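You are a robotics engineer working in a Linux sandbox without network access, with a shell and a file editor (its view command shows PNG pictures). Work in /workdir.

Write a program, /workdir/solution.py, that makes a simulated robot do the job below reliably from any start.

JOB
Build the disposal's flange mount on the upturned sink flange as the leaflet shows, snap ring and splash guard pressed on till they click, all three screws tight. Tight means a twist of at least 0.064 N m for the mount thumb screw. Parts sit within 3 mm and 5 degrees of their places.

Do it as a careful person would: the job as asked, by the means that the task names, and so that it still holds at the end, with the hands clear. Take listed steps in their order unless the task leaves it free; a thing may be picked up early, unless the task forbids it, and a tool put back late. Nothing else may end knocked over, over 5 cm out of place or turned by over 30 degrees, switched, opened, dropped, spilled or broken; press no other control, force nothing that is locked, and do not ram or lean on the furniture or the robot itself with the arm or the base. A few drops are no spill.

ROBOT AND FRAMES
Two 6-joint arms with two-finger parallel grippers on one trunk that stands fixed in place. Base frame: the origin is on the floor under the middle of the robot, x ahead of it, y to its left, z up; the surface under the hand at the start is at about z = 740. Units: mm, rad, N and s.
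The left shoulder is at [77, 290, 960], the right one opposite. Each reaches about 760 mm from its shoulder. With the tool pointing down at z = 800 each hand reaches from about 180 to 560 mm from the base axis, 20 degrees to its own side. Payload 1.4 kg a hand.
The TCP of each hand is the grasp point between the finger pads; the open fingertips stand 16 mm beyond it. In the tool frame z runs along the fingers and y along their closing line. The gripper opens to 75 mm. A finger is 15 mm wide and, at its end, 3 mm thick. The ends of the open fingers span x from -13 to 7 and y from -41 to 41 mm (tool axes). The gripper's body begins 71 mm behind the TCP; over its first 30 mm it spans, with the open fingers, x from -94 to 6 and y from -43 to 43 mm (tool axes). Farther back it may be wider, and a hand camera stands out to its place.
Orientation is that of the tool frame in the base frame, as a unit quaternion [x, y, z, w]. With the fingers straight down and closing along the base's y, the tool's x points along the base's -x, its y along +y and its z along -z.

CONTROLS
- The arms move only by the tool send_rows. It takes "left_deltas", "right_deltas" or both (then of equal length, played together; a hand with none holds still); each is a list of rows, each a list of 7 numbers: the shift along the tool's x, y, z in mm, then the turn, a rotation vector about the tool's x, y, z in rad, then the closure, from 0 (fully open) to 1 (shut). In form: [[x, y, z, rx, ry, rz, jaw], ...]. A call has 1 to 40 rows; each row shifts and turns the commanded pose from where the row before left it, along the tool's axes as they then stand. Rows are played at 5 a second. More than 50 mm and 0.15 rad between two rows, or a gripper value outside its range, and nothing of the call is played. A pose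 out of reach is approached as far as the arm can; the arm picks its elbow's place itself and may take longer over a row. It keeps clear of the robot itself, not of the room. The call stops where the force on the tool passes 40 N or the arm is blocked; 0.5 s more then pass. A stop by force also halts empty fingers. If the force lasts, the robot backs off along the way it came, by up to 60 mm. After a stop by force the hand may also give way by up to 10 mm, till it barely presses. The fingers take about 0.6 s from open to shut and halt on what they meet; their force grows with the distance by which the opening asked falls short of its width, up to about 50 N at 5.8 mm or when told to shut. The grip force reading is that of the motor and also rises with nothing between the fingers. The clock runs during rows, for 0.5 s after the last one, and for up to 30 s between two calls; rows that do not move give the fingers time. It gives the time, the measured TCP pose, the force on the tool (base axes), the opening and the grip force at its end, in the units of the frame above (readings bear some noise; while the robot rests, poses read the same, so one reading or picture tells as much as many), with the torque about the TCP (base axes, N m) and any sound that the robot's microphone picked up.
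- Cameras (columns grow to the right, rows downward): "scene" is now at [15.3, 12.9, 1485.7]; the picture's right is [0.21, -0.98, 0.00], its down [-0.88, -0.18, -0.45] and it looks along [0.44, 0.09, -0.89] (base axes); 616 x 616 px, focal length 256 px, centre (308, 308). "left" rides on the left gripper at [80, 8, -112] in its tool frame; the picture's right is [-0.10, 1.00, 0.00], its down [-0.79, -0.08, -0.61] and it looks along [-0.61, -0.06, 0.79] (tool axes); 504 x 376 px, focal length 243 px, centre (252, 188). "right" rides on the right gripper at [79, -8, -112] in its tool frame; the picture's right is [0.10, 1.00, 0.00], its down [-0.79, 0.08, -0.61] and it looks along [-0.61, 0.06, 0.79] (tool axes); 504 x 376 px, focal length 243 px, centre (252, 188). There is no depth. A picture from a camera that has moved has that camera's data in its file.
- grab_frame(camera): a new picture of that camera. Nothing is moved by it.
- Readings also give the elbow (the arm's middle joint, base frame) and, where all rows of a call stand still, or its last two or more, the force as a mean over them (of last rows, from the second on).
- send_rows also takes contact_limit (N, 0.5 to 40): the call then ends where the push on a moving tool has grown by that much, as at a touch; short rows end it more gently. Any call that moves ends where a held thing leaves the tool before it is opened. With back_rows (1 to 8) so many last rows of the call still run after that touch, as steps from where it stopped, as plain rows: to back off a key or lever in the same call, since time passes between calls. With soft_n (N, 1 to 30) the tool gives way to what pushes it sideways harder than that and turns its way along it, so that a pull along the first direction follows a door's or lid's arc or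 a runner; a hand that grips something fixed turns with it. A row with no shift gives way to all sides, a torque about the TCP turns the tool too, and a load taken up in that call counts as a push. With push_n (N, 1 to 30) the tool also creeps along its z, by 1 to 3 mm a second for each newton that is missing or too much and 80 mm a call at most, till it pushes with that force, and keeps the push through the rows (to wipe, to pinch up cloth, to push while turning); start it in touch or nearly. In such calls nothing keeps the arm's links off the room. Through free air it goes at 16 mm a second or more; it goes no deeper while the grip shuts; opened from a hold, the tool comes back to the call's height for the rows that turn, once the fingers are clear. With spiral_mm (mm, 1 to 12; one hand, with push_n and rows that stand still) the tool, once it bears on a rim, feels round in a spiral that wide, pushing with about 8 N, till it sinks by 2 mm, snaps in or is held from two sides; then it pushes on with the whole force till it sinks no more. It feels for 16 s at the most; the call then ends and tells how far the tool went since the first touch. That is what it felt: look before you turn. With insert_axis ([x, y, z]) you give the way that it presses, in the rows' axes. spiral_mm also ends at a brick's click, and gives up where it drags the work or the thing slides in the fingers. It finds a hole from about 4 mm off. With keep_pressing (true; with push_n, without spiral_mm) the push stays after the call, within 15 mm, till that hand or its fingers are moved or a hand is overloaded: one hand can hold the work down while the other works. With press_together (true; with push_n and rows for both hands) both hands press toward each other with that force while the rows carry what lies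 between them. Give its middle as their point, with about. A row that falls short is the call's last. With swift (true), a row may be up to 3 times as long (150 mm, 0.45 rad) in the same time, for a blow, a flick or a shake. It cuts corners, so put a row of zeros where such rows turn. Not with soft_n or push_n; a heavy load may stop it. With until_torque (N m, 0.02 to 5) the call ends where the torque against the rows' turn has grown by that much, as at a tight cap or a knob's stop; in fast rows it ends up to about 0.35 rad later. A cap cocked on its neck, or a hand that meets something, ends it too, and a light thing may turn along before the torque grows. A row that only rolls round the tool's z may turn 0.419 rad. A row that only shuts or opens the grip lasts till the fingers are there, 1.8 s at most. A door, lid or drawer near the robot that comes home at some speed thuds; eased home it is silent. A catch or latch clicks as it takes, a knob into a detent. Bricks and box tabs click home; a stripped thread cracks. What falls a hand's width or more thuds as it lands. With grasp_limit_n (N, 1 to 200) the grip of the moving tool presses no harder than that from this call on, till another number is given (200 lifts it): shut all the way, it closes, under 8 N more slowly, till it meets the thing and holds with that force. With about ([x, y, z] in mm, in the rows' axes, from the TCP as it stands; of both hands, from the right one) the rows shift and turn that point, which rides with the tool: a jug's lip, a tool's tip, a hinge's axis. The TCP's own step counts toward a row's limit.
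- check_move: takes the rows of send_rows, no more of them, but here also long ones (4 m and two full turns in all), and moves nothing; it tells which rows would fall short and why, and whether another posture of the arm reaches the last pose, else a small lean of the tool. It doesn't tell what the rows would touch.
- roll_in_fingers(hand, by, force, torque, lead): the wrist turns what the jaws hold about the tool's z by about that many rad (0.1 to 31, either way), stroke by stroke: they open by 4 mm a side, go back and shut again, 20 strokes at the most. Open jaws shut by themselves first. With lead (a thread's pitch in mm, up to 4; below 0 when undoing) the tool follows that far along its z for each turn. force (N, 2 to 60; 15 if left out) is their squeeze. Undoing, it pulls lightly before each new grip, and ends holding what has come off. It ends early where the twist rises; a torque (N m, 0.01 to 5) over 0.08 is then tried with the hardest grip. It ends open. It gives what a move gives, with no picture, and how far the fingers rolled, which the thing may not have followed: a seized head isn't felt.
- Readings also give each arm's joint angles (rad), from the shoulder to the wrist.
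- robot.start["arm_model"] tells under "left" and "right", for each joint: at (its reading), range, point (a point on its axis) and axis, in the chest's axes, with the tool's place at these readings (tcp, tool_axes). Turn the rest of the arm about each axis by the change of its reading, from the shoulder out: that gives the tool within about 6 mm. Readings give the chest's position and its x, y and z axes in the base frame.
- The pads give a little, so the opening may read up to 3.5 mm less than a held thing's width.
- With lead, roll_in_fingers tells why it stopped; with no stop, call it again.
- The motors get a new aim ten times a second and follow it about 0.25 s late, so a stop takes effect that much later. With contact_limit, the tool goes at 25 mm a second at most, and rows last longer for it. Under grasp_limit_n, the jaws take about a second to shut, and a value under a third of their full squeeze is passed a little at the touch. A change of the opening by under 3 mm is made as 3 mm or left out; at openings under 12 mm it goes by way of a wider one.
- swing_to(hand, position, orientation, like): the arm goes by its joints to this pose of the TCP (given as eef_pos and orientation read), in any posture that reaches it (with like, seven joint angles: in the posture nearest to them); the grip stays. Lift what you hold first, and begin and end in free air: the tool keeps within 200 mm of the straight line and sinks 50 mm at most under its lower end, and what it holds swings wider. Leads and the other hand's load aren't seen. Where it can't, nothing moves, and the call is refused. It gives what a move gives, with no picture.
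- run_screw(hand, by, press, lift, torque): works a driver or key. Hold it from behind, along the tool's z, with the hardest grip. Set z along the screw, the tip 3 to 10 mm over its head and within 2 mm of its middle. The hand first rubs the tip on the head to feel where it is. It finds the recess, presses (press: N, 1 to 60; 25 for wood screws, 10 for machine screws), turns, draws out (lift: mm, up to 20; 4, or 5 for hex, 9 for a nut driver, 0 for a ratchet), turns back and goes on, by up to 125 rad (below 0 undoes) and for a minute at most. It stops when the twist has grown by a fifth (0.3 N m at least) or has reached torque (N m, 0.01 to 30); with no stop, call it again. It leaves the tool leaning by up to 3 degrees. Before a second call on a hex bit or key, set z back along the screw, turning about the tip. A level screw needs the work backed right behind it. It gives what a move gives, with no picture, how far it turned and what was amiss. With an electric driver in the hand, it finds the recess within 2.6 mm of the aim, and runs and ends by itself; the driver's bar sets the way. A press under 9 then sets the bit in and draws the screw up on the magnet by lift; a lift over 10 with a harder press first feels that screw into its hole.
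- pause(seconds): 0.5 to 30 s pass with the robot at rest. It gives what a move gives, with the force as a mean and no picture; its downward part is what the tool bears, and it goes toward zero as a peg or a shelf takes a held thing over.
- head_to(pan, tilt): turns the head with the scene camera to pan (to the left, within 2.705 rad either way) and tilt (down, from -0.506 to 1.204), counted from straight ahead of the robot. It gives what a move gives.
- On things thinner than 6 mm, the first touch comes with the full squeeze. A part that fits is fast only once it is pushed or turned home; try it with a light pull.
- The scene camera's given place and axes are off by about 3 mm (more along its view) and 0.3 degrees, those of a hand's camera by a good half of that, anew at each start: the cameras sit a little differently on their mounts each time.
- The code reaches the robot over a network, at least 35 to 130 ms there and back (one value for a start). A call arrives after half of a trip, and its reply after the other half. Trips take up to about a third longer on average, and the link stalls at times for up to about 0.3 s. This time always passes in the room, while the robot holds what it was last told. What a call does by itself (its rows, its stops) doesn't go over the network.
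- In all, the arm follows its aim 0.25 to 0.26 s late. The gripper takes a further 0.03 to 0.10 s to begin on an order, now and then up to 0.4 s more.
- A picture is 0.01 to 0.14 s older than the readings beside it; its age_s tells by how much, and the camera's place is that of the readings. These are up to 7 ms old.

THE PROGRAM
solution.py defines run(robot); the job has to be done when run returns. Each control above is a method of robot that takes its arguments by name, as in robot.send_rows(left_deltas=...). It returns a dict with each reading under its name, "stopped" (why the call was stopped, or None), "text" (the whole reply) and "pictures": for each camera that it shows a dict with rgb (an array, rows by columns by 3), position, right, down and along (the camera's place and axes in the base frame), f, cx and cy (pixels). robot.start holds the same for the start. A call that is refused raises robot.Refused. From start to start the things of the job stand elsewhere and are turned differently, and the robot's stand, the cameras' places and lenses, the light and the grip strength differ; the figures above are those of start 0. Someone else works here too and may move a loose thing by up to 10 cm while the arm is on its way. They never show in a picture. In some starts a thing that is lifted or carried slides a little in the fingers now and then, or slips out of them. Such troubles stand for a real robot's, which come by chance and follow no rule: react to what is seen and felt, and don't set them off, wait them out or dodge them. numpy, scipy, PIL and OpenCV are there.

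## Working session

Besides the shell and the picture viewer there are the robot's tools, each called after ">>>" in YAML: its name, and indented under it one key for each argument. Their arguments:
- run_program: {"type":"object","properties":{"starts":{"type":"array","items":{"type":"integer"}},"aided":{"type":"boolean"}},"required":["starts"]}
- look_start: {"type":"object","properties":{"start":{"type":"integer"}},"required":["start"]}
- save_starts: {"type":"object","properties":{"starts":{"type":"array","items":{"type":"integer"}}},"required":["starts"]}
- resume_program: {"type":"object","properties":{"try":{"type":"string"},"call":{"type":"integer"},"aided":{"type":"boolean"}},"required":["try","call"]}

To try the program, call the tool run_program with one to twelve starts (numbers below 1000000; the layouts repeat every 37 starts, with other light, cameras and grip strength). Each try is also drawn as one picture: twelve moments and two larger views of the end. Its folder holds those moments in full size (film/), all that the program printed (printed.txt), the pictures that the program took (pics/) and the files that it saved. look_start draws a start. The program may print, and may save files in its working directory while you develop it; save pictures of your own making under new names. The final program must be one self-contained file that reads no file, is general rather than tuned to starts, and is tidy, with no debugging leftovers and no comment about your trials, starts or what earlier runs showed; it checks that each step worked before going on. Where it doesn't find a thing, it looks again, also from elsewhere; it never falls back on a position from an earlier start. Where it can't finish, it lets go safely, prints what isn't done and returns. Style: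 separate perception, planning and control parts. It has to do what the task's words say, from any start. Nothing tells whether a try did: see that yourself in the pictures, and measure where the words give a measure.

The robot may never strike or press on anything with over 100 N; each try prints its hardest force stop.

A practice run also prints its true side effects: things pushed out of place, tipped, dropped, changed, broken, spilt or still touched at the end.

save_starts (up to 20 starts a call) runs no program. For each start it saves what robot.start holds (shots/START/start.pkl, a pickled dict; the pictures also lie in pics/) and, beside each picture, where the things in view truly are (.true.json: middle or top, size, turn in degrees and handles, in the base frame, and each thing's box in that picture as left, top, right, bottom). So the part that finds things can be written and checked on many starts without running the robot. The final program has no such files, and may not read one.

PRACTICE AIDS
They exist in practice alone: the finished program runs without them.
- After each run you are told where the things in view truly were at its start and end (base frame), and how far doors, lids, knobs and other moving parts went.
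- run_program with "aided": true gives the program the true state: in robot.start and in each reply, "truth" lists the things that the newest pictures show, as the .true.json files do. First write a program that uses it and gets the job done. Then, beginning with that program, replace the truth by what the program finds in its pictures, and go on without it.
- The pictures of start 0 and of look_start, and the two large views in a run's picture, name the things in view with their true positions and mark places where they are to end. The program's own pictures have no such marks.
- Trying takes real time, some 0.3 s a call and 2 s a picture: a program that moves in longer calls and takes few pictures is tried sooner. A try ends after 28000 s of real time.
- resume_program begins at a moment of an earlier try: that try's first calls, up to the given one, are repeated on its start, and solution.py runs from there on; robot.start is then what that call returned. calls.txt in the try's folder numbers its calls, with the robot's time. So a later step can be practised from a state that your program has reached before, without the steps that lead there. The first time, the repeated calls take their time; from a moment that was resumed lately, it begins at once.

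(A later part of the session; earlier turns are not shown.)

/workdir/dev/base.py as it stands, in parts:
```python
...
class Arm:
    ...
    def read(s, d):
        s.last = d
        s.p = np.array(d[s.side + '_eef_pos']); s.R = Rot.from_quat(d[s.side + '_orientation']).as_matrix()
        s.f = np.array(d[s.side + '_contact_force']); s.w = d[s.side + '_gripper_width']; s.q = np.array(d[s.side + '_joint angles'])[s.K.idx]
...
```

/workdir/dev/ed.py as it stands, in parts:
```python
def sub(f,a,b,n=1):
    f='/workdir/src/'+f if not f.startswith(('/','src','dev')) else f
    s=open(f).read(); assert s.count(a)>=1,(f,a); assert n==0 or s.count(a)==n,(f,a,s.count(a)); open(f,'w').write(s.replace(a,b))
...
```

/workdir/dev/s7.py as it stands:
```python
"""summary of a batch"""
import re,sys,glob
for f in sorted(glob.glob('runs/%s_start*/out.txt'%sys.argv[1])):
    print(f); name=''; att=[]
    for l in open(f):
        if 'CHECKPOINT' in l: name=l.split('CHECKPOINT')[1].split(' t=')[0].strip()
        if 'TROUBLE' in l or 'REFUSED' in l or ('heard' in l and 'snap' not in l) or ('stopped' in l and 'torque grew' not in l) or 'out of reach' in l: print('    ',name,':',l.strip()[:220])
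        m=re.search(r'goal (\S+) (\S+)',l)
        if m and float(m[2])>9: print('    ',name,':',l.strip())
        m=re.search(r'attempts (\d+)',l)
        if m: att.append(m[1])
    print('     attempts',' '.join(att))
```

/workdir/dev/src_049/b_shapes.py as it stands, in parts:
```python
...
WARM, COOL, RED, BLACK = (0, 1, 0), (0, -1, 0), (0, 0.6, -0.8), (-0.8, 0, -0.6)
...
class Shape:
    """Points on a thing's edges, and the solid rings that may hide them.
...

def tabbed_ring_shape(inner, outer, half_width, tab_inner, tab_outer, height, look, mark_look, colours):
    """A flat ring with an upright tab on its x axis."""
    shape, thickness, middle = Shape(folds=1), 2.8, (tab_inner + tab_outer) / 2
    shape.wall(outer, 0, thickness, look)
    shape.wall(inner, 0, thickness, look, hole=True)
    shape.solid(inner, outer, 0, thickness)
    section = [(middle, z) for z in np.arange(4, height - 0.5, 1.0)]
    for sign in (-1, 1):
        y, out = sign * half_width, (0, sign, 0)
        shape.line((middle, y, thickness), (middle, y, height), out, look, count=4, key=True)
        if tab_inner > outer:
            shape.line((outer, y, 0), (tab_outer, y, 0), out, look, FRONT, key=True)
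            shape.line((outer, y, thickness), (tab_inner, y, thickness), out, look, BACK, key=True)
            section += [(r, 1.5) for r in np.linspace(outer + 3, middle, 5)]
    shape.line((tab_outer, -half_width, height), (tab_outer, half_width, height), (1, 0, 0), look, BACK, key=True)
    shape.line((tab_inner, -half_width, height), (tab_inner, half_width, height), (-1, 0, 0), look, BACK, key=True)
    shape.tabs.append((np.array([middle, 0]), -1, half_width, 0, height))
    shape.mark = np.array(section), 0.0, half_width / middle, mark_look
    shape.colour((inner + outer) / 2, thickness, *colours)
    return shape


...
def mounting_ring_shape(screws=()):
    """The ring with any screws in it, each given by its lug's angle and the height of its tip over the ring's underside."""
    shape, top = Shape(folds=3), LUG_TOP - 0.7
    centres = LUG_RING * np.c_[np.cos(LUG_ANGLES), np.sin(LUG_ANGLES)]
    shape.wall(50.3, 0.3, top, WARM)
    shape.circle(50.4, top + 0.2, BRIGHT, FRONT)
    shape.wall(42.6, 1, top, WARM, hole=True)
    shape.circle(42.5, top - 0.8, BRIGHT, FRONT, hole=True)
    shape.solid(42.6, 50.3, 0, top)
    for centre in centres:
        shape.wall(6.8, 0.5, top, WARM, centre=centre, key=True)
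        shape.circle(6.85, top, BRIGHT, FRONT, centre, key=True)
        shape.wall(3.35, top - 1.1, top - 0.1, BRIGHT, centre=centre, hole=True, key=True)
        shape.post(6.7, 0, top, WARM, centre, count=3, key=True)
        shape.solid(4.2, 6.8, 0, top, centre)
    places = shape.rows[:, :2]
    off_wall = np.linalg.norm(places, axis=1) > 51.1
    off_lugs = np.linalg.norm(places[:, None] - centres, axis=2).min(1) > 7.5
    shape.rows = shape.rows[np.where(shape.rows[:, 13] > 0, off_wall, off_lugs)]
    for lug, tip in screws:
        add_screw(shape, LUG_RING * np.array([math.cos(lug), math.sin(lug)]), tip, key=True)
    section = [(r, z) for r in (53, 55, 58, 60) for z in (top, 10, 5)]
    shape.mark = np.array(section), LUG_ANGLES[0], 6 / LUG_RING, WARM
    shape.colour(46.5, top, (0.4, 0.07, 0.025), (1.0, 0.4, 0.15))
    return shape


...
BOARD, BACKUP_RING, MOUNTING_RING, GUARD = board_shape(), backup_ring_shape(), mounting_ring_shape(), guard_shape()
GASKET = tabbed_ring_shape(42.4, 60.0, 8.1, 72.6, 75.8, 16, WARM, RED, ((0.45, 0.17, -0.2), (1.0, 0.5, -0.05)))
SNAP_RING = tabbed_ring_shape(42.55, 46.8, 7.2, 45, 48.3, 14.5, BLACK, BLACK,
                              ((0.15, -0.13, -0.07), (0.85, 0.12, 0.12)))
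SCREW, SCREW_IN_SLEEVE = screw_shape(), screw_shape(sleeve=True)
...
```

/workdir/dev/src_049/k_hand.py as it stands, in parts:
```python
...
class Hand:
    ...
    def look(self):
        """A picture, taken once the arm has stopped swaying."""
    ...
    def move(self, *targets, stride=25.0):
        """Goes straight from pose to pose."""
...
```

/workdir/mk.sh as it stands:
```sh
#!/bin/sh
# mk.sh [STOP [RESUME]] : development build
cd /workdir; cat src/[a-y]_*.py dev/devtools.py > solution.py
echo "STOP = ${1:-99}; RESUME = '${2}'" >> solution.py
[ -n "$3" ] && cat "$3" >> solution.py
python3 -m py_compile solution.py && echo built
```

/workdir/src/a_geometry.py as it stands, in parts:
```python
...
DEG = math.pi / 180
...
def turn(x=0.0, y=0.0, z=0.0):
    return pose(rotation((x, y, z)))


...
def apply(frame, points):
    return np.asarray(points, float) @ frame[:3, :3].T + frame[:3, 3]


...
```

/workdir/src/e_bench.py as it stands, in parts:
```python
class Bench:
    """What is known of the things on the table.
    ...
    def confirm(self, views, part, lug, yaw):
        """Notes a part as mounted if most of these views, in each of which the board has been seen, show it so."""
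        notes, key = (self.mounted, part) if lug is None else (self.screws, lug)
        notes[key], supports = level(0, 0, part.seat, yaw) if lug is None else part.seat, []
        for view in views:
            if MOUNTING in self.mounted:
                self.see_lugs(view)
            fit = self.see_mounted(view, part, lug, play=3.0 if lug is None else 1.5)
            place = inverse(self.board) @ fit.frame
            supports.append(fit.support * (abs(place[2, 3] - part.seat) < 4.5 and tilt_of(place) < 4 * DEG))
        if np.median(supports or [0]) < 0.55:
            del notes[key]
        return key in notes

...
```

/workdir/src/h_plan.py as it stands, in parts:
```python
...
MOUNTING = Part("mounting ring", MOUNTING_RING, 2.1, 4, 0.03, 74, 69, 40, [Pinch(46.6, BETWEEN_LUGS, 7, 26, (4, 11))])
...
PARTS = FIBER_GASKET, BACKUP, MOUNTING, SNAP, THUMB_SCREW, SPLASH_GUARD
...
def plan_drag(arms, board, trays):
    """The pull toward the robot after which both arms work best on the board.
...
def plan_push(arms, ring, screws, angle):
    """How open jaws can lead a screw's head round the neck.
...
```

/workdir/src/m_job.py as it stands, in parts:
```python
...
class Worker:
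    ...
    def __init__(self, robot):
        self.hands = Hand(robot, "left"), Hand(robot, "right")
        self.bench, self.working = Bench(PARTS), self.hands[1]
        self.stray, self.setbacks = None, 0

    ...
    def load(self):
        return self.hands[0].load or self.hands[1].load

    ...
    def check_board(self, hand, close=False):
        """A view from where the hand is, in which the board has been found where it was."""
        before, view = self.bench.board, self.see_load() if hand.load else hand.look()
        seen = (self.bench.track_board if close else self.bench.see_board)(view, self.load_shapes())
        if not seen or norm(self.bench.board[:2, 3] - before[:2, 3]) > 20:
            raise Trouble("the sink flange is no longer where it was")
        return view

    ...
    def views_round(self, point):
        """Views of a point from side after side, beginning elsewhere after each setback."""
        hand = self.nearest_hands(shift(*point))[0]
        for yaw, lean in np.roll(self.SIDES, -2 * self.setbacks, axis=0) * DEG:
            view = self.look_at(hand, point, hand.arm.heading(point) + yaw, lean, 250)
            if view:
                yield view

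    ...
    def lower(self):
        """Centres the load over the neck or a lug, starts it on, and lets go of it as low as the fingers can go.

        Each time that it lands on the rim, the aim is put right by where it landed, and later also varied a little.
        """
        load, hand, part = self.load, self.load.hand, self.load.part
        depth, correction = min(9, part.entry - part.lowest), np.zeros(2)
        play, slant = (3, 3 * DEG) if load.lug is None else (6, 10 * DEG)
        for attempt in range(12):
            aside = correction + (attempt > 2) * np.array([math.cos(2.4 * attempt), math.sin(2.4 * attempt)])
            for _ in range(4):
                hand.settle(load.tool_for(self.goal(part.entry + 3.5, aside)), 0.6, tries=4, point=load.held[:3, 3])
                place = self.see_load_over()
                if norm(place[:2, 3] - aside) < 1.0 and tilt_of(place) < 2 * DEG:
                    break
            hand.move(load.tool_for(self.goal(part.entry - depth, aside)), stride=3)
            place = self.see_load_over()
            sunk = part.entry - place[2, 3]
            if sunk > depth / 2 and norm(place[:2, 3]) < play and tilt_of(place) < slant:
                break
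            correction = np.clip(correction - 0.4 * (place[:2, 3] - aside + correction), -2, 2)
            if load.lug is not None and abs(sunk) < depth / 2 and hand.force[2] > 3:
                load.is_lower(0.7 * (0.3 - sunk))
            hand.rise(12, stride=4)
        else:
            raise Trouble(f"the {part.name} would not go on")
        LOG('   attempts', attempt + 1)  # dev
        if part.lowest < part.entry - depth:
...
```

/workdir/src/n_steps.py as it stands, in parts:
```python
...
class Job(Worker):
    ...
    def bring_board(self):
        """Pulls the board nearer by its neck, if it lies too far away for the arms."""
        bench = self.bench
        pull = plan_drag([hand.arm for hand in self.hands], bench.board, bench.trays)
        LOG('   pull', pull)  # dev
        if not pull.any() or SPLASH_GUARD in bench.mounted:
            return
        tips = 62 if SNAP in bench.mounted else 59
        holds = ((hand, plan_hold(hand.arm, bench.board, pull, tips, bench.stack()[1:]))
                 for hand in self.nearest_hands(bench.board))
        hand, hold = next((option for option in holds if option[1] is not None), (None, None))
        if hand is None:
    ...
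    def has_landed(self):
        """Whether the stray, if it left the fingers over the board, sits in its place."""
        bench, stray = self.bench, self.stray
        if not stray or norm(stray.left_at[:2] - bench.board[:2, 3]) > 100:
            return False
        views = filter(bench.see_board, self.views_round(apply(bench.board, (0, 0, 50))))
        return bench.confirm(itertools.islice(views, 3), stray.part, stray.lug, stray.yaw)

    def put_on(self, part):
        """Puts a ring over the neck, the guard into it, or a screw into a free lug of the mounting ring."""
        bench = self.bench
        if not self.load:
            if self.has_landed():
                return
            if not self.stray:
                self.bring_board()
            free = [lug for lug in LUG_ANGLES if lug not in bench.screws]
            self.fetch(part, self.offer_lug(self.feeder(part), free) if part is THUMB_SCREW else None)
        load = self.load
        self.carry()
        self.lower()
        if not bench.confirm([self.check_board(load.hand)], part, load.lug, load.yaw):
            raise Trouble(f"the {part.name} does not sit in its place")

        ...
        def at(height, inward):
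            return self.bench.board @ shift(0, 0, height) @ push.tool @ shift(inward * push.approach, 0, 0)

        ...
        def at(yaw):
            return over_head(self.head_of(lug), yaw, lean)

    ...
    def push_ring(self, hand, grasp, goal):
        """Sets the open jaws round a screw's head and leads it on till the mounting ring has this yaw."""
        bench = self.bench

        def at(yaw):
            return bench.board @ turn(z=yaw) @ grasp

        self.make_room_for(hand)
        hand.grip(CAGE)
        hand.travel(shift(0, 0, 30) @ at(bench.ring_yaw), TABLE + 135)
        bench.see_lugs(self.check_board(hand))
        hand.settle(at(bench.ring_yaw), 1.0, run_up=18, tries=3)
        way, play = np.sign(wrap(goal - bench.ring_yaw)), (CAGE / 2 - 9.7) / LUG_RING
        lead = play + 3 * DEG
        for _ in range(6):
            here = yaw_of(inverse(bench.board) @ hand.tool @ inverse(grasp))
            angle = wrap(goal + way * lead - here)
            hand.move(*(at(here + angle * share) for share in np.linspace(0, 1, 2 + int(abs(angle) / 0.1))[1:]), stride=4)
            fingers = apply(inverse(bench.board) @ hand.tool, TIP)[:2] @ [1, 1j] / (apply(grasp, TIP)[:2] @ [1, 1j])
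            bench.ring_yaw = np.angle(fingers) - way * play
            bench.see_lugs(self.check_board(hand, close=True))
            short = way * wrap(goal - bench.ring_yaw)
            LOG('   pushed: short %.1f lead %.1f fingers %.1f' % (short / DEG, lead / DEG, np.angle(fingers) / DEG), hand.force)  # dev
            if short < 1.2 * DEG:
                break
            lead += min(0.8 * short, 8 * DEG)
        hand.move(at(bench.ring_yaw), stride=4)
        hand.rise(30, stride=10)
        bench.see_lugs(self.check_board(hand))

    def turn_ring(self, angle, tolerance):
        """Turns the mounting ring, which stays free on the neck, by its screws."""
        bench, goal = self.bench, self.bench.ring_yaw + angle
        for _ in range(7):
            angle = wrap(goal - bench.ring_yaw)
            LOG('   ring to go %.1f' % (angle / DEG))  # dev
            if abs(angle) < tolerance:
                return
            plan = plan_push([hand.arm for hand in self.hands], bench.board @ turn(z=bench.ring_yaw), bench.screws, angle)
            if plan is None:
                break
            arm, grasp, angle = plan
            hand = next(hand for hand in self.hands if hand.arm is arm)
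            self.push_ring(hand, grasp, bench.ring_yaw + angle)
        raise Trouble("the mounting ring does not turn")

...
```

```bash
cd /workdir && cp -r src dev/src_051 && cat > /tmp/e.py <<'EOF'
exec(open('dev/ed.py').read())
sub('b_shapes.py','''def tabbed_ring_shape(inner, outer, half_width, tab_inner, tab_outer, height, look, mark_look, colours):
    """A flat ring with an upright tab on its x axis."""
    shape, thickness, middle = Shape(folds=1), 2.8, (tab_inner + tab_outer) / 2
''','''def tabbed_ring_shape(ring, tab, look, mark_look, colours):
    """A flat ring with an upright tab on its x axis."""
    (inner, outer, thickness), (tab_inner, tab_outer, half_width, height) = ring, tab
    shape, middle = Shape(folds=1), (tab_inner + tab_outer) / 2
''')
sub('b_shapes.py','''GASKET = tabbed_ring_shape(42.4, 60.0, 8.1, 72.6, 75.8, 16, WARM, RED, ((0.45, 0.17, -0.2), (1.0, 0.5, -0.05)))
SNAP_RING = tabbed_ring_shape(42.55, 46.8, 7.2, 45, 48.3, 14.5, BLACK, BLACK,
''','''GASKET = tabbed_ring_shape((42.9, 60.0, 2.4), (72.6, 75.8, 8.1, 16), WARM, RED,
                           ((0.45, 0.17, -0.2), (1.0, 0.5, -0.05)))
SNAP_RING = tabbed_ring_shape((42.55, 46.8, 2.8), (45, 48.3, 7.2, 14.5), BLACK, BLACK,
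''')
sub('b_shapes.py','''    """The ring with any screws in it, each given by its lug's angle and the height of its tip over the ring's underside."""''',
'''    """The ring with any screws in it, each given by its lug's angle and its tip's height over the underside."""''')
sub('m_job.py','''        Each time that it lands on the rim, the aim is put right by where it landed, and later also varied a little.
''','''        Each time that it lands on the rim, the aim is put right by where it landed, and later also varied in a spiral.
''')
sub('m_job.py','''        play, slant = (3, 3 * DEG) if load.lug is None else (6, 10 * DEG)
        for attempt in range(12):
            aside = correction + (attempt > 2) * np.array([math.cos(2.4 * attempt), math.sin(2.4 * attempt)])
''','''        for attempt in range(12):
            radius = (attempt > 2) * (0.3 * attempt if load.lug is None else 1.0)
            aside = correction + radius * np.array([math.cos(2.4 * attempt), math.sin(2.4 * attempt)])
''')
sub('m_job.py','''            sunk = part.entry - place[2, 3]
''','''            sunk = part.entry - place[2, 3]
            play, slant = (max(3, sunk - 2), 3 * DEG) if load.lug is None else (6, 10 * DEG)
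''')
sub('n_steps.py','''        if not bench.confirm([self.check_board(load.hand)], part, load.lug, load.yaw):''',
'''        if not bench.confirm([load.hand.look()], part, load.lug, load.yaw):''')
sub('n_steps.py','''        views = filter(bench.see_board, self.views_round(apply(bench.board, (0, 0, 50))))
        return bench.confirm(itertools.islice(views, 3), stray.part, stray.lug, stray.yaw)''',
'''        return bench.confirm(self.views_round(apply(bench.board, (0, 0, 50))), stray.part, stray.lug, stray.yaw)''')
sub('e_bench.py','''        """Notes a part as mounted if most of these views, in each of which the board has been seen, show it so."""''',
'''        """Notes a part as mounted if it looks so in most of the first three views that show the board."""''')
sub('e_bench.py','''        for view in views:
            if MOUNTING in self.mounted:''','''        for view in itertools.islice(filter(self.see_board, views), 3):
            if MOUNTING in self.mounted:''')
sub('n_steps.py','''            plan = plan_push([hand.arm for hand in self.hands], bench.board @ turn(z=bench.ring_yaw), bench.screws, angle)
''','''            plan = plan_push(self.arms, bench.board @ turn(z=bench.ring_yaw), bench.screws, angle)
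''')
sub('n_steps.py','''plan_drag([hand.arm for hand in self.hands], bench.board''','''plan_drag(self.arms, bench.board''')
sub('n_steps.py','''            hand = next(hand for hand in self.hands if hand.arm is arm)
            self.push_ring(hand, grasp, bench.ring_yaw + angle)''','''            self.push_ring(self.hands[self.arms.index(arm)], grasp, bench.ring_yaw + angle)''')
sub('m_job.py','''        self.bench, self.working = Bench(PARTS), self.hands[1]
''','''        self.arms = [hand.arm for hand in self.hands]
        self.bench, self.working = Bench(PARTS), self.hands[1]
''')
sub('n_steps.py','''            hand.move(*(at(here + angle * share) for share in np.linspace(0, 1, 2 + int(abs(angle) / 0.1))[1:]), stride=4)
''','''            hand.move(*map(at, np.linspace(here, here + angle, 2 + int(abs(angle) / 0.1))[1:]), stride=4)
''')
EOF
python3 /tmp/e.py && cat > final.sh <<'EOF'
#!/bin/sh
# final build: no development lines
cd /workdir; cat src/[a-y]_*.py | grep -v '# dev$' | sed 's/^\( *\)# final: /\1/' > ${1:-solution.py}
python3 -m py_compile ${1:-solution.py} && echo built final
EOF
chmod +x final.sh && ./final.sh /tmp/final.py && awk 'length>120{print FILENAME": "FNR": "length}' /tmp/final.py; grep -nE 'LOG|SHOW|KEEP|TRUE|dev|fmt\(' /tmp/final.py; python3 -m pyflakes /tmp/final.py; tail -20 /tmp/final.py; wc /tmp/final.py
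```

```text
built final

    def finish(self):
        """Lets go of any load and takes both hands away."""
        for action in (self.recover, lambda: self.load and self.put_back(), *(hand.park for hand in self.hands)):
            try:
                action()
            except Trouble as trouble:
                print("While clearing away:", trouble)


def run(robot):
    job = Job(robot)
    steps = job.steps()
    for index, (name, step) in enumerate(steps):
        try:
            job.attempt(step)
        except Trouble as trouble:
            print(f"Stopped: {trouble}. Not done:", "; ".join(name for name, _ in steps[index:]))
            break
    job.finish()
  2231  12969 107981 /tmp/final.py
python3.13: No module named pyflakes
```

```bash
cd /workdir && ./mk.sh && cat > dev/judge.py <<'EOF'
"""judge.py < pasted 'truly, at the end' lines"""
EOF
```

```text
built
```

>>> run_program:
  starts: [112,113,114,115,116,117,118,119,120,121,122,146]
  aided: true

```text
start 112: the program ran to its end; ended at 1866 s after 1104 calls; force stops 0; side effects: none; picture: runs/052_start112/film.png
truly, at the start (base frame, mm): upturned sink flange middle [487.0, 88.0, 777.0], turned -18.0 degrees; fiber gasket middle [428.0, 448.0, 760.0], turned 65.0 degrees; backup ring middle [593.0, 361.0, 750.0], turned -93.0 degrees; mounting ring middle [619.0, -180.0, 752.0], turned -85.0 degrees; snap ring middle [381.0, -192.0, 759.0], turned 139.0 degrees; mount thumb screw middle [415.0, -312.0, 773.0], turned -85.0 degrees; mount thumb screw middle [465.0, -308.0, 773.0], turned -85.0 degrees; mount thumb screw middle [515.0, -304.0, 773.0], turned -85.0 degrees; splash guard middle [579.0, -296.0, 754.0], turned -85.0 degrees; mounting ring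 tray middle [534.0, -227.0, 751.0], turned -85.0 degrees; backup ring tray middle [518.0, 365.0, 746.0], turned -93.0 degrees
truly, at the end (base frame, mm): upturned sink flange middle [464.0, 101.0, 777.0], turned -16.0 degrees; fiber gasket middle [471.0, 99.0, 782.0], turned -15.0 degrees; backup ring middle [464.0, 101.0, 783.0], turned -70.0 degrees; mounting ring middle [456.0, 100.0, 788.0], turned 105.0 degrees; snap ring middle [464.0, 101.0, 804.0], turned -15.0 degrees; mount thumb screw middle [503.0, 61.0, 807.0], turned 148.0 degrees; mount thumb screw middle [478.0, 157.0, 807.0], turned -138.0 degrees; mount thumb screw middle [408.0, 87.0, 807.0], turned -25.0 degrees; splash guard middle [464.0, 101.0, 817.0], turned 29.0 degrees; backup ring tray middle [518.0, 365.0, 746.0], turned -93.0 degrees; mounting ring tray middle [534.0, -227.0, 751.0], turned -85.0 degrees

start 113: the program ran to its end; ended at 1710 s after 985 calls; force stops 0; side effects: none; picture: runs/052_start113/film.png
truly, at the start (base frame, mm): upturned sink flange middle [443.0, 87.0, 777.0], turned -94.0 degrees; fiber gasket middle [330.0, 392.0, 759.0], turned -82.0 degrees; backup ring middle [548.0, 295.0, 750.0], turned 178.0 degrees; mounting ring middle [491.0, -196.0, 752.0], turned -159.0 degrees; snap ring middle [282.0, -196.0, 759.0], turned 107.0 degrees; mount thumb screw middle [295.0, -300.0, 773.0], turned -99.0 degrees; mount thumb screw middle [344.0, -308.0, 773.0], turned -99.0 degrees; mount thumb screw middle [394.0, -316.0, 773.0], turned -99.0 degrees; splash guard middle [458.0, -324.0, 754.0], turned -99.0 degrees; mounting ring tray middle [430.0, -246.0, 751.0], turned -99.0 degrees; backup ring tray middle [476.0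, 349.0, 746.0], turned -91.0 degrees
truly, at the end (base frame, mm): upturned sink flange middle [399.0, 69.0, 777.0], turned -94.0 degrees; fiber gasket middle [398.0, 61.0, 782.0], turned -94.0 degrees; backup ring middle [400.0, 69.0, 783.0], turned 126.0 degrees; mounting ring middle [395.0, 74.0, 788.0], turned 27.0 degrees; snap ring middle [399.0, 68.0, 804.0], turned -95.0 degrees; mount thumb screw middle [455.0, 65.0, 807.0], turned -102.0 degrees; mount thumb screw middle [372.0, 119.0, 807.0], turned 24.0 degrees; mount thumb screw middle [367.0, 20.0, 807.0], turned 141.0 degrees; splash guard middle [399.0, 69.0, 817.0], turned 87.0 degrees; mounting ring tray middle [430.0, -246.0, 751.0], turned -99.0 degrees; backup ring tray middle [475.0, 346.0, 746.0], turned -91.0 degrees

start 114: the program ran to its end; ended at 1614 s after 945 calls; force stops 0; side effects: none; picture: runs/052_start114/film.png
truly, at the start (base frame, mm): upturned sink flange middle [359.0, 30.0, 777.0], turned -161.0 degrees; fiber gasket middle [305.0, 401.0, 760.0], turned 63.0 degrees; backup ring middle [491.0, 358.0, 750.0], turned 175.0 degrees; mounting ring middle [459.0, -203.0, 752.0], turned -87.0 degrees; snap ring middle [285.0, -197.0, 759.0], turned -87.0 degrees; mount thumb screw middle [301.0, -326.0, 773.0], turned -87.0 degrees; mount thumb screw middle [351.0, -323.0, 773.0], turned -87.0 degrees; splash guard middle [416.0, -318.0, 754.0], turned -87.0 degrees; mounting ring tray middle [372.0, -247.0, 751.0], turned -87.0 degrees; backup ring tray middle [420.0, 316.0, 746.0], turned -96.0 degrees; flange mount leaflet middle [715.0, -200.0, 873.0], turned -92.0 degrees
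truly, at the end (base frame, mm): upturned sink flange middle [359.0, 30.0, 777.0], turned -161.0 degrees; fiber gasket middle [352.0, 28.0, 782.0], turned -162.0 degrees; backup ring middle [360.0, 31.0, 783.0], turned 119.0 degrees; mounting ring middle [361.0, 25.0, 788.0], turned -161.0 degrees; snap ring middle [358.0, 30.0, 804.0], turned -162.0 degrees; mount thumb screw middle [396.0, 74.0, 807.0], turned 25.0 degrees; mount thumb screw middle [303.0, 42.0, 807.0], turned -142.0 degrees; mount thumb screw middle [377.0, -23.0, 807.0], turned 128.0 degrees; splash guard middle [359.0, 30.0, 817.0], turned 109.0 degrees; mounting ring tray middle [372.0, -247.0, 751.0], turned -87.0 degrees; backup ring tray middle [420.0, 316.0, 746.0], turned -96.0 degrees

start 115: the program ran to its end; ended at 1654 s after 998 calls; force stops 0; side effects: none; picture: runs/052_start115/film.png
truly, at the start (base frame, mm): upturned sink flange middle [331.0, 98.0, 777.0], turned 88.0 degrees; fiber gasket middle [276.0, 384.0, 759.0], turned 102.0 degrees; backup ring middle [506.0, 404.0, 750.0], turned -171.0 degrees; mounting ring middle [466.0, -202.0, 752.0], turned -93.0 degrees; snap ring middle [325.0, -150.0, 759.0], turned 74.0 degrees; mount thumb screw middle [247.0, -307.0, 773.0], turned -93.0 degrees; mount thumb screw middle [297.0, -310.0, 773.0], turned -93.0 degrees; mount thumb screw middle [347.0, -312.0, 773.0], turned -93.0 degrees; splash guard middle [412.0, -313.0, 754.0], turned -93.0 degrees; mounting ring tray middle [375.0, -238.0, 751.0], turned -93.0 degrees; backup ring tray middle [419.0, 370.0, 746.0], turned -86.0 degrees
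truly, at the end (base frame, mm): upturned sink flange middle [331.0, 98.0, 777.0], turned 88.0 degrees; fiber gasket middle [332.0, 106.0, 782.0], turned 88.0 degrees; backup ring middle [331.0, 99.0, 783.0], turned 155.0 degrees; mounting ring middle [334.0, 92.0, 788.0], turned -152.0 degrees; snap ring middle [331.0, 99.0, 804.0], turned 88.0 degrees; mount thumb screw middle [361.0, 146.0, 807.0], turned -63.0 degrees; mount thumb screw middle [274.0, 99.0, 807.0], turned -77.0 degrees; mount thumb screw middle [358.0, 47.0, 807.0], turned 41.0 degrees; splash guard middle [331.0, 98.0, 817.0], turned 177.0 degrees; mounting ring tray middle [375.0, -238.0, 751.0], turned -93.0 degrees; backup ring tray middle [419.0, 370.0, 746.0], turned -86.0 degrees

start 116: the program ran to its end; ended at 1664 s after 1031 calls; force stops 0; side effects: none; picture: runs/052_start116/film.png
truly, at the start (base frame, mm): upturned sink flange middle [489.0, -24.0, 777.0], turned -83.0 degrees; fiber gasket middle [387.0, 193.0, 759.0], turned -73.0 degrees; backup ring middle [585.0, 311.0, 750.0], turned 108.0 degrees; mounting ring middle [578.0, -277.0, 752.0], turned -95.0 degrees; snap ring middle [332.0, -276.0, 759.0], turned 143.0 degrees; mount thumb screw middle [356.0, -373.0, 773.0], turned -95.0 degrees; mount thumb screw middle [405.0, -377.0, 773.0], turned -95.0 degrees; mount thumb screw middle [455.0, -381.0, 773.0], turned -95.0 degrees; splash guard middle [520.0, -385.0, 754.0], turned -95.0 degrees; mounting ring tray middle [487.0, -309.0, 751.0], turned -95.0 degrees; backup ring tray middle [528.0, 267.0, 746.0], turned -85.0 degrees
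truly, at the end (base frame, mm): upturned sink flange middle [418.0, -50.0, 777.0], turned -83.0 degrees; fiber gasket middle [419.0, -57.0, 782.0], turned -83.0 degrees; backup ring middle [418.0, -49.0, 783.0], turned 51.0 degrees; mounting ring middle [415.0, -55.0, 788.0], turned 156.0 degrees; snap ring middle [418.0, -51.0, 804.0], turned -84.0 degrees; mount thumb screw middle [383.0, -3.0, 807.0], turned 160.0 degrees; mount thumb screw middle [474.0, -43.0, 807.0], turned -30.0 degrees; mount thumb screw middle [395.0, -101.0, 807.0], turned -119.0 degrees; splash guard middle [418.0, -50.0, 817.0], turned -173.0 degrees; mounting ring tray middle [487.0, -309.0, 751.0], turned -95.0 degrees; backup ring tray middle [528.0, 267.0, 746.0], turned -85.0 degrees

start 117: the program ran to its end; ended at 1739 s after 1033 calls; force stops 0; side effects: none; picture: runs/052_start117/film.png
truly, at the start (base frame, mm): upturned sink flange middle [460.0, 88.0, 777.0], turned -92.0 degrees; fiber gasket middle [373.0, 348.0, 760.0], turned 4.0 degrees; backup ring middle [546.0, 396.0, 750.0], turned -100.0 degrees; mounting ring middle [510.0, -177.0, 752.0], turned -91.0 degrees; snap ring middle [277.0, -112.0, 757.0], turned -77.0 degrees; mount thumb screw middle [294.0, -287.0, 773.0], turned -91.0 degrees; mount thumb screw middle [344.0, -288.0, 773.0], turned -91.0 degrees; mount thumb screw middle [394.0, -289.0, 773.0], turned -91.0 degrees; splash guard middle [459.0, -289.0, 754.0], turned -91.0 degrees; mounting ring tray middle [420.0, -215.0, 751.0], turned -91.0 degrees; backup ring tray middle [459.0, 359.0, 746.0], turned -93.0 degrees
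truly, at the end (base frame, mm): upturned sink flange middle [427.0, 73.0, 777.0], turned -95.0 degrees; fiber gasket middle [427.0, 64.0, 782.0], turned -94.0 degrees; backup ring middle [427.0, 73.0, 783.0], turned -81.0 degrees; mounting ring middle [422.0, 67.0, 788.0], turned 146.0 degrees; snap ring middle [427.0, 72.0, 804.0], turned -96.0 degrees; mount thumb screw middle [401.0, 124.0, 807.0], turned -123.0 degrees; mount thumb screw middle [483.0, 69.0, 807.0], turned 131.0 degrees; mount thumb screw middle [395.0, 25.0, 807.0], turned 25.0 degrees; splash guard middle [427.0, 73.0, 817.0], turned 175.0 degrees; mounting ring tray middle [420.0, -215.0, 751.0], turned -91.0 degrees; backup ring tray middle [459.0, 359.0, 746.0], turned -93.0 degrees

start 118: the program ran to its end; ended at 1674 s after 973 calls; force stops 0; side effects: none; picture: runs/052_start118/film.png
truly, at the start (base frame, mm): upturned sink flange middle [368.0, 29.0, 777.0], turned -78.0 degrees; fiber gasket middle [227.0, 335.0, 760.0], turned 81.0 degrees; backup ring middle [439.0, 296.0, 750.0], turned -92.0 degrees; mounting ring middle [462.0, -207.0, 752.0], turned -89.0 degrees; snap ring middle [329.0, -178.0, 756.0], turned 177.0 degrees; mount thumb screw middle [252.0, -327.0, 773.0], turned -89.0 degrees; mount thumb screw middle [302.0, -326.0, 773.0], turned -89.0 degrees; mount thumb screw middle [352.0, -324.0, 773.0], turned -89.0 degrees; splash guard middle [416.0, -321.0, 754.0], turned -89.0 degrees; mounting ring tray middle [375.0, -249.0, 751.0], turned -89.0 degrees; backup ring tray middle [364.0, 298.0, 746.0], turned -92.0 degrees; flange mount leaflet middle [753.0, -206.0, 873.0], turned -101.0 degrees
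truly, at the end (base frame, mm): upturned sink flange middle [368.0, 29.0, 777.0], turned -78.0 degrees; fiber gasket middle [370.0, 21.0, 782.0], turned -78.0 degrees; backup ring middle [368.0, 29.0, 783.0], turned 116.0 degrees; mounting ring middle [366.0, 23.0, 788.0], turned 162.0 degrees; snap ring middle [368.0, 28.0, 804.0], turned -79.0 degrees; mount thumb screw middle [330.0, 72.0, 807.0], turned -165.0 degrees; mount thumb screw middle [424.0, 41.0, 807.0], turned -12.0 degrees; mount thumb screw middle [351.0, -25.0, 807.0], turned -86.0 degrees; splash guard middle [368.0, 29.0, 817.0], turned 102.0 degrees; backup ring tray middle [364.0, 298.0, 746.0], turned -92.0 degrees; mounting ring tray middle [375.0, -249.0, 751.0], turned -89.0 degrees

start 119: the program ran to its end; ended at 1846 s after 1045 calls; force stops 0; side effects: none; picture: runs/052_start119/film.png
truly, at the start (base frame, mm): upturned sink flange middle [497.0, 111.0, 777.0], turned 0.0 degrees; fiber gasket middle [357.0, 436.0, 759.0], turned 175.0 degrees; backup ring middle [575.0, 332.0, 750.0], turned 78.0 degrees; mounting ring middle [558.0, -138.0, 752.0], turned 5.0 degrees; snap ring middle [335.0, -128.0, 759.0], turned -69.0 degrees; mount thumb screw middle [339.0, -253.0, 773.0], turned -97.0 degrees; mount thumb screw middle [389.0, -259.0, 773.0], turned -97.0 degrees; mount thumb screw middle [439.0, -266.0, 773.0], turned -97.0 degrees; splash guard middle [503.0, -271.0, 754.0], turned -97.0 degrees; mounting ring tray middle [473.0, -194.0, 751.0], turned -97.0 degrees; backup ring tray middle [484.0, 368.0, 746.0], turned -94.0 degrees
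truly, at the end (base frame, mm): upturned sink flange middle [436.0, 68.0, 777.0], turned -4.0 degrees; fiber gasket middle [444.0, 67.0, 782.0], turned -5.0 degrees; backup ring middle [436.0, 68.0, 783.0], turned -5.0 degrees; mounting ring middle [429.0, 66.0, 788.0], turned 118.0 degrees; snap ring middle [436.0, 68.0, 804.0], turned -3.0 degrees; mount thumb screw middle [483.0, 39.0, 807.0], turned -4.0 degrees; mount thumb screw middle [438.0, 126.0, 807.0], turned -82.0 degrees; mount thumb screw middle [385.0, 43.0, 807.0], turned 35.0 degrees; splash guard middle [436.0, 68.0, 817.0], turned 41.0 degrees; backup ring tray middle [484.0, 368.0, 746.0], turned -94.0 degrees; mounting ring tray middle [473.0, -194.0, 751.0], turned -97.0 degrees

start 120: the program ran to its end; ended at 2443 s after 1567 calls; force stops 0; side effects: none; picture: runs/052_start120/film.png
truly, at the start (base frame, mm): upturned sink flange middle [421.0, 85.0, 777.0], turned -65.0 degrees; fiber gasket middle [375.0, 335.0, 758.0], turned 162.0 degrees; backup ring middle [576.0, 401.0, 750.0], turned -73.0 degrees; mounting ring middle [550.0, -164.0, 752.0], turned -87.0 degrees; snap ring middle [367.0, -138.0, 759.0], turned 86.0 degrees; mount thumb screw middle [344.0, -292.0, 773.0], turned -87.0 degrees; mount thumb screw middle [394.0, -289.0, 773.0], turned -87.0 degrees; mount thumb screw middle [444.0, -286.0, 773.0], turned -87.0 degrees; splash guard middle [508.0, -280.0, 754.0], turned -87.0 degrees; mounting ring tray middle [464.0, -209.0, 751.0], turned -87.0 degrees; backup ring tray middle [495.0, 369.0, 746.0], turned -89.0 degrees
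truly, at the end (base frame, mm): upturned sink flange middle [421.0, 85.0, 777.0], turned -65.0 degrees; fiber gasket middle [425.0, 78.0, 782.0], turned -65.0 degrees; backup ring middle [422.0, 86.0, 783.0], turned -116.0 degrees; mounting ring middle [416.0, 90.0, 788.0], turned 52.0 degrees; snap ring middle [422.0, 85.0, 804.0], turned -64.0 degrees; mount thumb screw middle [474.0, 108.0, 807.0], turned -77.0 degrees; mount thumb screw middle [414.0, 29.0, 807.0], turned 84.0 degrees; mount thumb screw middle [377.0, 121.0, 807.0], turned 20.0 degrees; splash guard middle [421.0, 85.0, 817.0], turned 71.0 degrees; backup ring tray middle [495.0, 369.0, 746.0], turned -89.0 degrees; mounting ring tray middle [464.0, -209.0, 751.0], turned -87.0 degrees

start 121: the program ran to its end; ended at 1893 s after 1138 calls; force stops 0; side effects: none; picture: runs/052_start121/film.png
truly, at the start (base frame, mm): upturned sink flange middle [543.0, 88.0, 777.0], turned -104.0 degrees; fiber gasket middle [451.0, 364.0, 760.0], turned -31.0 degrees; backup ring middle [647.0, 369.0, 750.0], turned 152.0 degrees; mounting ring middle [612.0, -190.0, 752.0], turned -93.0 degrees; snap ring middle [367.0, -122.0, 756.0], turned -175.0 degrees; mount thumb screw middle [392.0, -293.0, 773.0], turned -93.0 degrees; mount thumb screw middle [442.0, -296.0, 773.0], turned -93.0 degrees; mounting ring tray middle [521.0, -225.0, 751.0], turned -93.0 degrees; backup ring tray middle [557.0, 353.0, 746.0], turned -89.0 degrees
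truly, at the end (base frame, mm): upturned sink flange middle [468.0, 89.0, 777.0], turned -105.0 degrees; fiber gasket middle [466.0, 81.0, 782.0], turned -105.0 degrees; backup ring middle [468.0, 90.0, 783.0], turned 58.0 degrees; mounting ring middle [465.0, 96.0, 788.0], turned 15.0 degrees; snap ring middle [468.0, 89.0, 804.0], turned -104.0 degrees; mount thumb screw middle [522.0, 75.0, 807.0], turned 135.0 degrees; mount thumb screw middle [452.0, 144.0, 807.0], turned -107.0 degrees; mount thumb screw middle [427.0, 49.0, 807.0], turned 7.0 degrees; splash guard middle [468.0, 89.0, 817.0], turned 30.0 degrees; mounting ring tray middle [521.0, -225.0, 751.0], turned -93.0 degrees; backup ring tray middle [559.0, 353.0, 746.0], turned -89.0 degrees

start 122: the program ran to its end; ended at 1660 s after 995 calls; force stops 0; side effects: none; picture: runs/052_start122/film.png
truly, at the start (base frame, mm): upturned sink flange middle [419.0, 36.0, 777.0], turned 177.0 degrees; fiber gasket middle [366.0, 274.0, 760.0], turned -134.0 degrees; backup ring middle [578.0, 341.0, 750.0], turned -179.0 degrees; mounting ring middle [576.0, -241.0, 752.0], turned -92.0 degrees; snap ring middle [416.0, -177.0, 759.0], turned -113.0 degrees; mount thumb screw middle [359.0, -350.0, 773.0], turned -92.0 degrees; mount thumb screw middle [409.0, -351.0, 773.0], turned -92.0 degrees; mount thumb screw middle [459.0, -353.0, 773.0], turned -92.0 degrees; splash guard middle [524.0, -352.0, 754.0], turned -92.0 degrees; mounting ring tray middle [486.0, -278.0, 751.0], turned -92.0 degrees; backup ring tray middle [485.0, 308.0, 746.0], turned -97.0 degrees
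truly, at the end (base frame, mm): upturned sink flange middle [420.0, 36.0, 777.0], turned 177.0 degrees; fiber gasket middle [412.0, 35.0, 782.0], turned 178.0 degrees; backup ring middle [420.0, 35.0, 783.0], turned 140.0 degrees; mounting ring middle [415.0, 40.0, 788.0], turned 58.0 degrees; snap ring middle [419.0, 36.0, 804.0], turned 176.0 degrees; mount thumb screw middle [471.0, 63.0, 807.0], turned 161.0 degrees; mount thumb screw middle [418.0, -21.0, 807.0], turned 75.0 degrees; mount thumb screw middle [372.0, 66.0, 807.0], turned 28.0 degrees; splash guard middle [420.0, 36.0, 817.0], turned -2.0 degrees; backup ring tray middle [485.0, 308.0, 746.0], turned -97.0 degrees; mounting ring tray middle [486.0, -278.0, 751.0], turned -92.0 degrees

start 146: the program ran to its end; ended at 1657 s after 988 calls; force stops 0; side effects: none; picture: runs/052_start146/film.png
truly, at the start (base frame, mm): upturned sink flange middle [369.0, 77.0, 777.0], turned -72.0 degrees; fiber gasket middle [351.0, 439.0, 759.0], turned 122.0 degrees; backup ring middle [519.0, 316.0, 750.0], turned -4.0 degrees; mounting ring middle [525.0, -161.0, 752.0], turned -91.0 degrees; snap ring middle [341.0, -171.0, 758.0], turned 5.0 degrees; mount thumb screw middle [310.0, -273.0, 773.0], turned -91.0 degrees; mount thumb screw middle [360.0, -274.0, 773.0], turned -91.0 degrees; mount thumb screw middle [410.0, -274.0, 773.0], turned -91.0 degrees; splash guard middle [475.0, -273.0, 754.0], turned -91.0 degrees; mounting ring tray middle [436.0, -200.0, 751.0], turned -91.0 degrees; flange mount leaflet middle [760.0, -173.0, 873.0], turned -92.0 degrees; backup ring tray middle [466.0, 359.0, 746.0], turned -92.0 degrees
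truly, at the end (base frame, mm): upturned sink flange middle [370.0, 77.0, 777.0], turned -72.0 degrees; fiber gasket middle [372.0, 70.0, 782.0], turned -70.0 degrees; backup ring middle [370.0, 78.0, 783.0], turned 125.0 degrees; mounting ring middle [365.0, 82.0, 788.0], turned 47.0 degrees; snap ring middle [370.0, 77.0, 804.0], turned -70.0 degrees; mount thumb screw middle [425.0, 95.0, 807.0], turned -44.0 degrees; mount thumb screw middle [358.0, 22.0, 807.0], turned -42.0 degrees; mount thumb screw middle [329.0, 116.0, 807.0], turned 170.0 degrees; splash guard middle [370.0, 77.0, 817.0], turned 64.0 degrees; backup ring tray middle [466.0, 359.0, 746.0], turned -92.0 degrees; mounting ring tray middle [436.0, -200.0, 751.0], turned -91.0 degrees
```

```bash
cd /workdir && python3 dev/s7.py 052 && cat runs/052_start*/printed.txt; grep CHECKPOINT runs/052_start120/out.txt
```

```text
runs/052_start112/out.txt
     put on the fiber gasket : 72 TROUBLE the sink flange is no longer where it was bring_board
     attempts 1 1 1 1 1 1 1 1
runs/052_start113/out.txt
     attempts 1 1 1 1 1 1 1 2
runs/052_start114/out.txt
     attempts 1 1 1 1 1 1 4 1
runs/052_start115/out.txt
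     put on the backup ring : 124 TROUBLE the backup ring is no longer where it was pick
     attempts 1 1 1 1 1 1 1 1
runs/052_start116/out.txt
     attempts 1 1 1 1 1 1 1 1
runs/052_start117/out.txt
     attempts 1 1 2 1 1 1 1 2
runs/052_start118/out.txt
     put on the backup ring : 138 TROUBLE the backup ring is no longer where it was pick
     attempts 1 1 1 1 1 1 1 1
runs/052_start119/out.txt
     attempts 1 1 5 2 1 1 1 1
runs/052_start120/out.txt
     put in screw 1 : 498 TROUBLE the right hand cannot reach [405.  31. 867.] settle
     put in screw 2 : 878 TROUBLE the thumb screw would not go on put_on
     put in screw 2 : 1101 TROUBLE the thumb screw would not go on put_on
     attempts 1 1 1 1 1 1 1 1
runs/052_start121/out.txt
     attempts 1 1 1 1 1 2 1 2
runs/052_start122/out.txt
     attempts 1 1 1 1 1 1 1 1
runs/052_start146/out.txt
     attempts 1 1 1 1 1 1 1 1
   0 CHECKPOINT look round with the left hand t=0
  32 CHECKPOINT look round with the right hand t=58
  66 CHECKPOINT find the front of the board t=125
  66 CHECKPOINT put on the fiber gasket t=125
 118 CHECKPOINT put on the backup ring t=202
 164 CHECKPOINT put on the mounting ring t=259
 208 CHECKPOINT press on the snap ring t=314
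 290 CHECKPOINT put in screw 1 t=423
 523 CHECKPOINT tighten screw 1 t=728
 613 CHECKPOINT put in screw 2 t=952
1172 CHECKPOINT tighten screw 2 t=1676
1267 CHECKPOINT put in screw 3 t=1900
1360 CHECKPOINT tighten screw 3 t=2060
1465 CHECKPOINT set the mounting ring straight t=2300
1483 CHECKPOINT press on the splash guard t=2333
```

```bash
cd /workdir && awk '$1>=290 && $1<=420' runs/052_start120/out.txt | grep -v -E 'settle|track' | cut -c1-190
```

```text
 290       board sup 0.83 merit 0.81 [409.0 88.1 740.4 | yaw -64.3 tilt -0.1,0.1] TRUE (421 85 740 y-65 t0)
 290       mounted snap ring sup 0.88 share 0.31 [0.1 -0.2 56.9 | yaw 0.0 tilt -0.4,-0.2] TRUE (-0 -0 56 y1 t0)
 290 CHECKPOINT put in screw 1 t=423
 290    pull [0. 0. 0.]
 290    lug 210.0 turn 0.0
 290    ring to go 0.0
 297       found thumb screw sup 0.90 merit 0.90 [333.4 -291.3 747.8 | yaw 0.0 tilt -0.6,-0.0] TRUE (344 -292 748 y-87 t0) (394 -289 748 y-87 t0)
 297    plan right 0.1786125156575266 [-0.0 0.4 52.2 | yaw -90.0 tilt -0.0,9.9] turned False
 302       refit thumb screw sup 0.90 first 0.90 share 1.00 [333.5 -292.6 748.9 | yaw 0.0 tilt -0.0,0.8] TRUE (344 -292 748 y-87 t0) (394 -289 748 y-87 t0) (444 -286 748 y-87 t0)
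 305       refit thumb screw sup 0.89 first 0.89 share 1.00 [333.2 -291.3 749.1 | yaw 0.0 tilt 0.1,1.3] TRUE (344 -292 748 y-87 t0) (394 -289 748 y-87 t0) (444 -286 748 y-87 t0)
 311       refit thumb screw sup 0.90 first 0.90 share 1.00 [333.3 -291.0 748.7 | yaw 0.0 tilt -0.1,1.6] TRUE (344 -292 748 y-87 t0) (394 -289 748 y-87 t0) (444 -286 748 y-87 t0)
 311    before grip miss [-1.15 -0.39 -1.01]
 312    gripped 18.6
 316       held thumb screw open 18.3 sup 0.82 slid [-0.72 -0.05 -0.82 -0.41 -0.52  0.  ] 
 316    goal 239.99999999999997 0.15246266278224185
 321       held thumb screw open 18.3 sup 0.80 slid [-0.46 -0.6  -1.11  0.4  -0.47  0.  ] TRUE (46 -28 80 y127 t0)
 321       board sup 0.97 merit 0.91 [408.8 88.5 740.5 | yaw -65.3 tilt -0.2,-0.2] TRUE (421 85 740 y-65 t0)
 321       lugs sup 0.64 key 0.67 rival 0.23 n 1 [0.5 -0.6 40.0 | yaw 119.6 tilt 0.0,-0.0] TRUE (-0 0 40 y0 t0)
 331       held thumb screw open 18.3 sup 0.81 slid [-2.38 -0.45 -0.43  0.04 -2.86  0.  ] TRUE (46 -27 57 y129 t4)
 331       lugs sup 0.63 key 0.67 rival 0.23 n 1 [0.5 -0.6 40.0 | yaw 119.7 tilt 0.0,-0.0] TRUE (-0 0 40 y0 t0)
 331    over [1.0 -1.5 58.2 | yaw 0.1 tilt -0.3,2.5] f [-0.8 -0.4 -0.5]
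 341       held thumb screw open 18.3 sup 0.77 slid [ 0.89 -1.55 -1.34  1.4   1.17 -0.  ] TRUE (47 -27 57 y132 t3)
 341       lugs sup 0.67 key 0.72 rival 0.23 n 1 [0.2 -0.6 40.0 | yaw 119.5 tilt 0.0,-0.0] TRUE (-0 0 40 y0 t0)
 341    over [-0.4 4.2 59.5 | yaw -0.2 tilt 1.5,-4.1] f [-1.2 -1.2  0.2]
 349       held thumb screw open 18.0 sup 0.68 slid [-0.15 -0.79 -1.02  0.45  0.05  0.  ] TRUE (46 -25 58 y132 t7)
 349       lugs sup 0.68 key 0.72 rival 0.23 n 1 [0.5 -0.6 40.0 | yaw 119.5 tilt 0.0,-0.0] TRUE (-0 0 40 y0 t0)
 349    over [0.3 -1.1 60.3 | yaw 0.1 tilt -1.0,1.2] f [ 0.6 -0.3  0.1]
 359       held thumb screw open 18.0 sup 0.74 slid [-0.22 -0.74 -1.06  0.19 -0.03 -0.  ] TRUE (47 -25 58 y132 t6)
 359       lugs sup 0.69 key 0.75 rival 0.23 n 1 [0.4 -0.6 40.0 | yaw 119.7 tilt 0.0,0.0] TRUE (-0 0 40 y0 t0)
 359    over [0.1 0.0 59.7 | yaw -0.2 tilt -0.3,-0.1] f [-1.2 -0.1  0.4]
 362       held thumb screw open 18.0 sup 0.69 slid [ 0.29 -0.8  -1.17  0.41  0.53 -0.  ] TRUE (45 -26 55 y132 t6)
 362       lugs sup 0.64 key 0.69 rival 0.23 n 1 [0.4 -0.6 40.0 | yaw 119.8 tilt 0.0,-0.0] TRUE (-0 0 40 y0 t0)
 362    over [0.5 0.7 57.0 | yaw -0.4 tilt -0.1,-0.6] f [1.9 1.5 7.2]
 373       held thumb screw open 18.0 sup 0.75 slid [-0.17 -0.12 -0.28  0.26 -0.18 -0.  ] TRUE (47 -24 60 y133 t7)
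 373       lugs sup 0.67 key 0.74 rival 0.23 n 1 [0.5 -0.5 40.0 | yaw 119.7 tilt 0.0,-0.0] TRUE (-0 0 40 y0 t0)
 373    over [-1.3 -0.5 61.7 | yaw 0.2 tilt 0.1,0.1] f [0.3 0.4 0.5]
 383       held thumb screw open 18.0 sup 0.73 slid [-0.44 -0.24 -0.26  0.39 -0.47 -0.  ] TRUE (45 -27 55 y132 t6)
 383       lugs sup 0.62 key 0.69 rival 0.23 n 1 [0.6 -0.5 40.0 | yaw 119.7 tilt 0.0,-0.0] TRUE (-0 0 40 y0 t0)
 383    over [1.1 0.2 56.7 | yaw -0.0 tilt -0.1,0.1] f [-1.4 -1.   0. ]
 389       held thumb screw open 18.0 sup 0.73 slid [-1.11 -0.   -0.14 -0.08 -1.21 -0.  ] TRUE (45 -26 59 y132 t6)
 389       lugs sup 0.64 key 0.71 rival 0.23 n 1 [0.5 -0.5 40.0 | yaw 119.6 tilt 0.0,0.0] TRUE (-0 0 40 y0 t0)
 389    over [0.6 -1.1 60.5 | yaw -0.1 tilt -0.4,0.6] f [ 1.1 -0.4  0. ]
 399       held thumb screw open 18.0 sup 0.73 slid [-0.8  -0.08 -0.19  0.11 -0.89 -0.  ] TRUE (46 -27 57 y133 t5)
 399       lugs sup 0.64 key 0.71 rival 0.23 n 1 [0.5 -0.5 40.0 | yaw 119.5 tilt 0.0,-0.0] TRUE (-0 0 40 y0 t0)
 399    over [0.7 0.2 58.3 | yaw 0.2 tilt 0.1,-0.4] f [ 0.2 -0.3  0.4]
 401       sway [-0.5  0.3 -0.3]
 403       held thumb screw open 18.0 sup 0.73 slid [-0.14 -0.35 -0.3   0.49 -0.15 -0.  ] TRUE (45 -26 55 y133 t6)
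 403       lugs sup 0.65 key 0.73 rival 0.23 n 1 [0.5 -0.5 40.0 | yaw 119.6 tilt 0.0,-0.0] TRUE (-0 0 40 y0 t0)
 403    over [0.5 0.5 56.5 | yaw -0.1 tilt 0.5,-0.6] f [1.7 0.9 2.7]
 412       held thumb screw open 18.0 sup 0.75 slid [-1.77 -0.04 -0.04  0.06 -1.99 -0.  ] TRUE (45 -25 57 y133 t6)
 412       lugs sup 0.67 key 0.72 rival 0.23 n 1 [0.4 -0.5 40.0 | yaw 119.7 tilt 0.0,0.0] TRUE (-0 0 40 y0 t0)
 412    over [1.6 -2.3 58.1 | yaw 0.1 tilt -0.4,1.8] f [ 1.1 -0.4  0.4]
```

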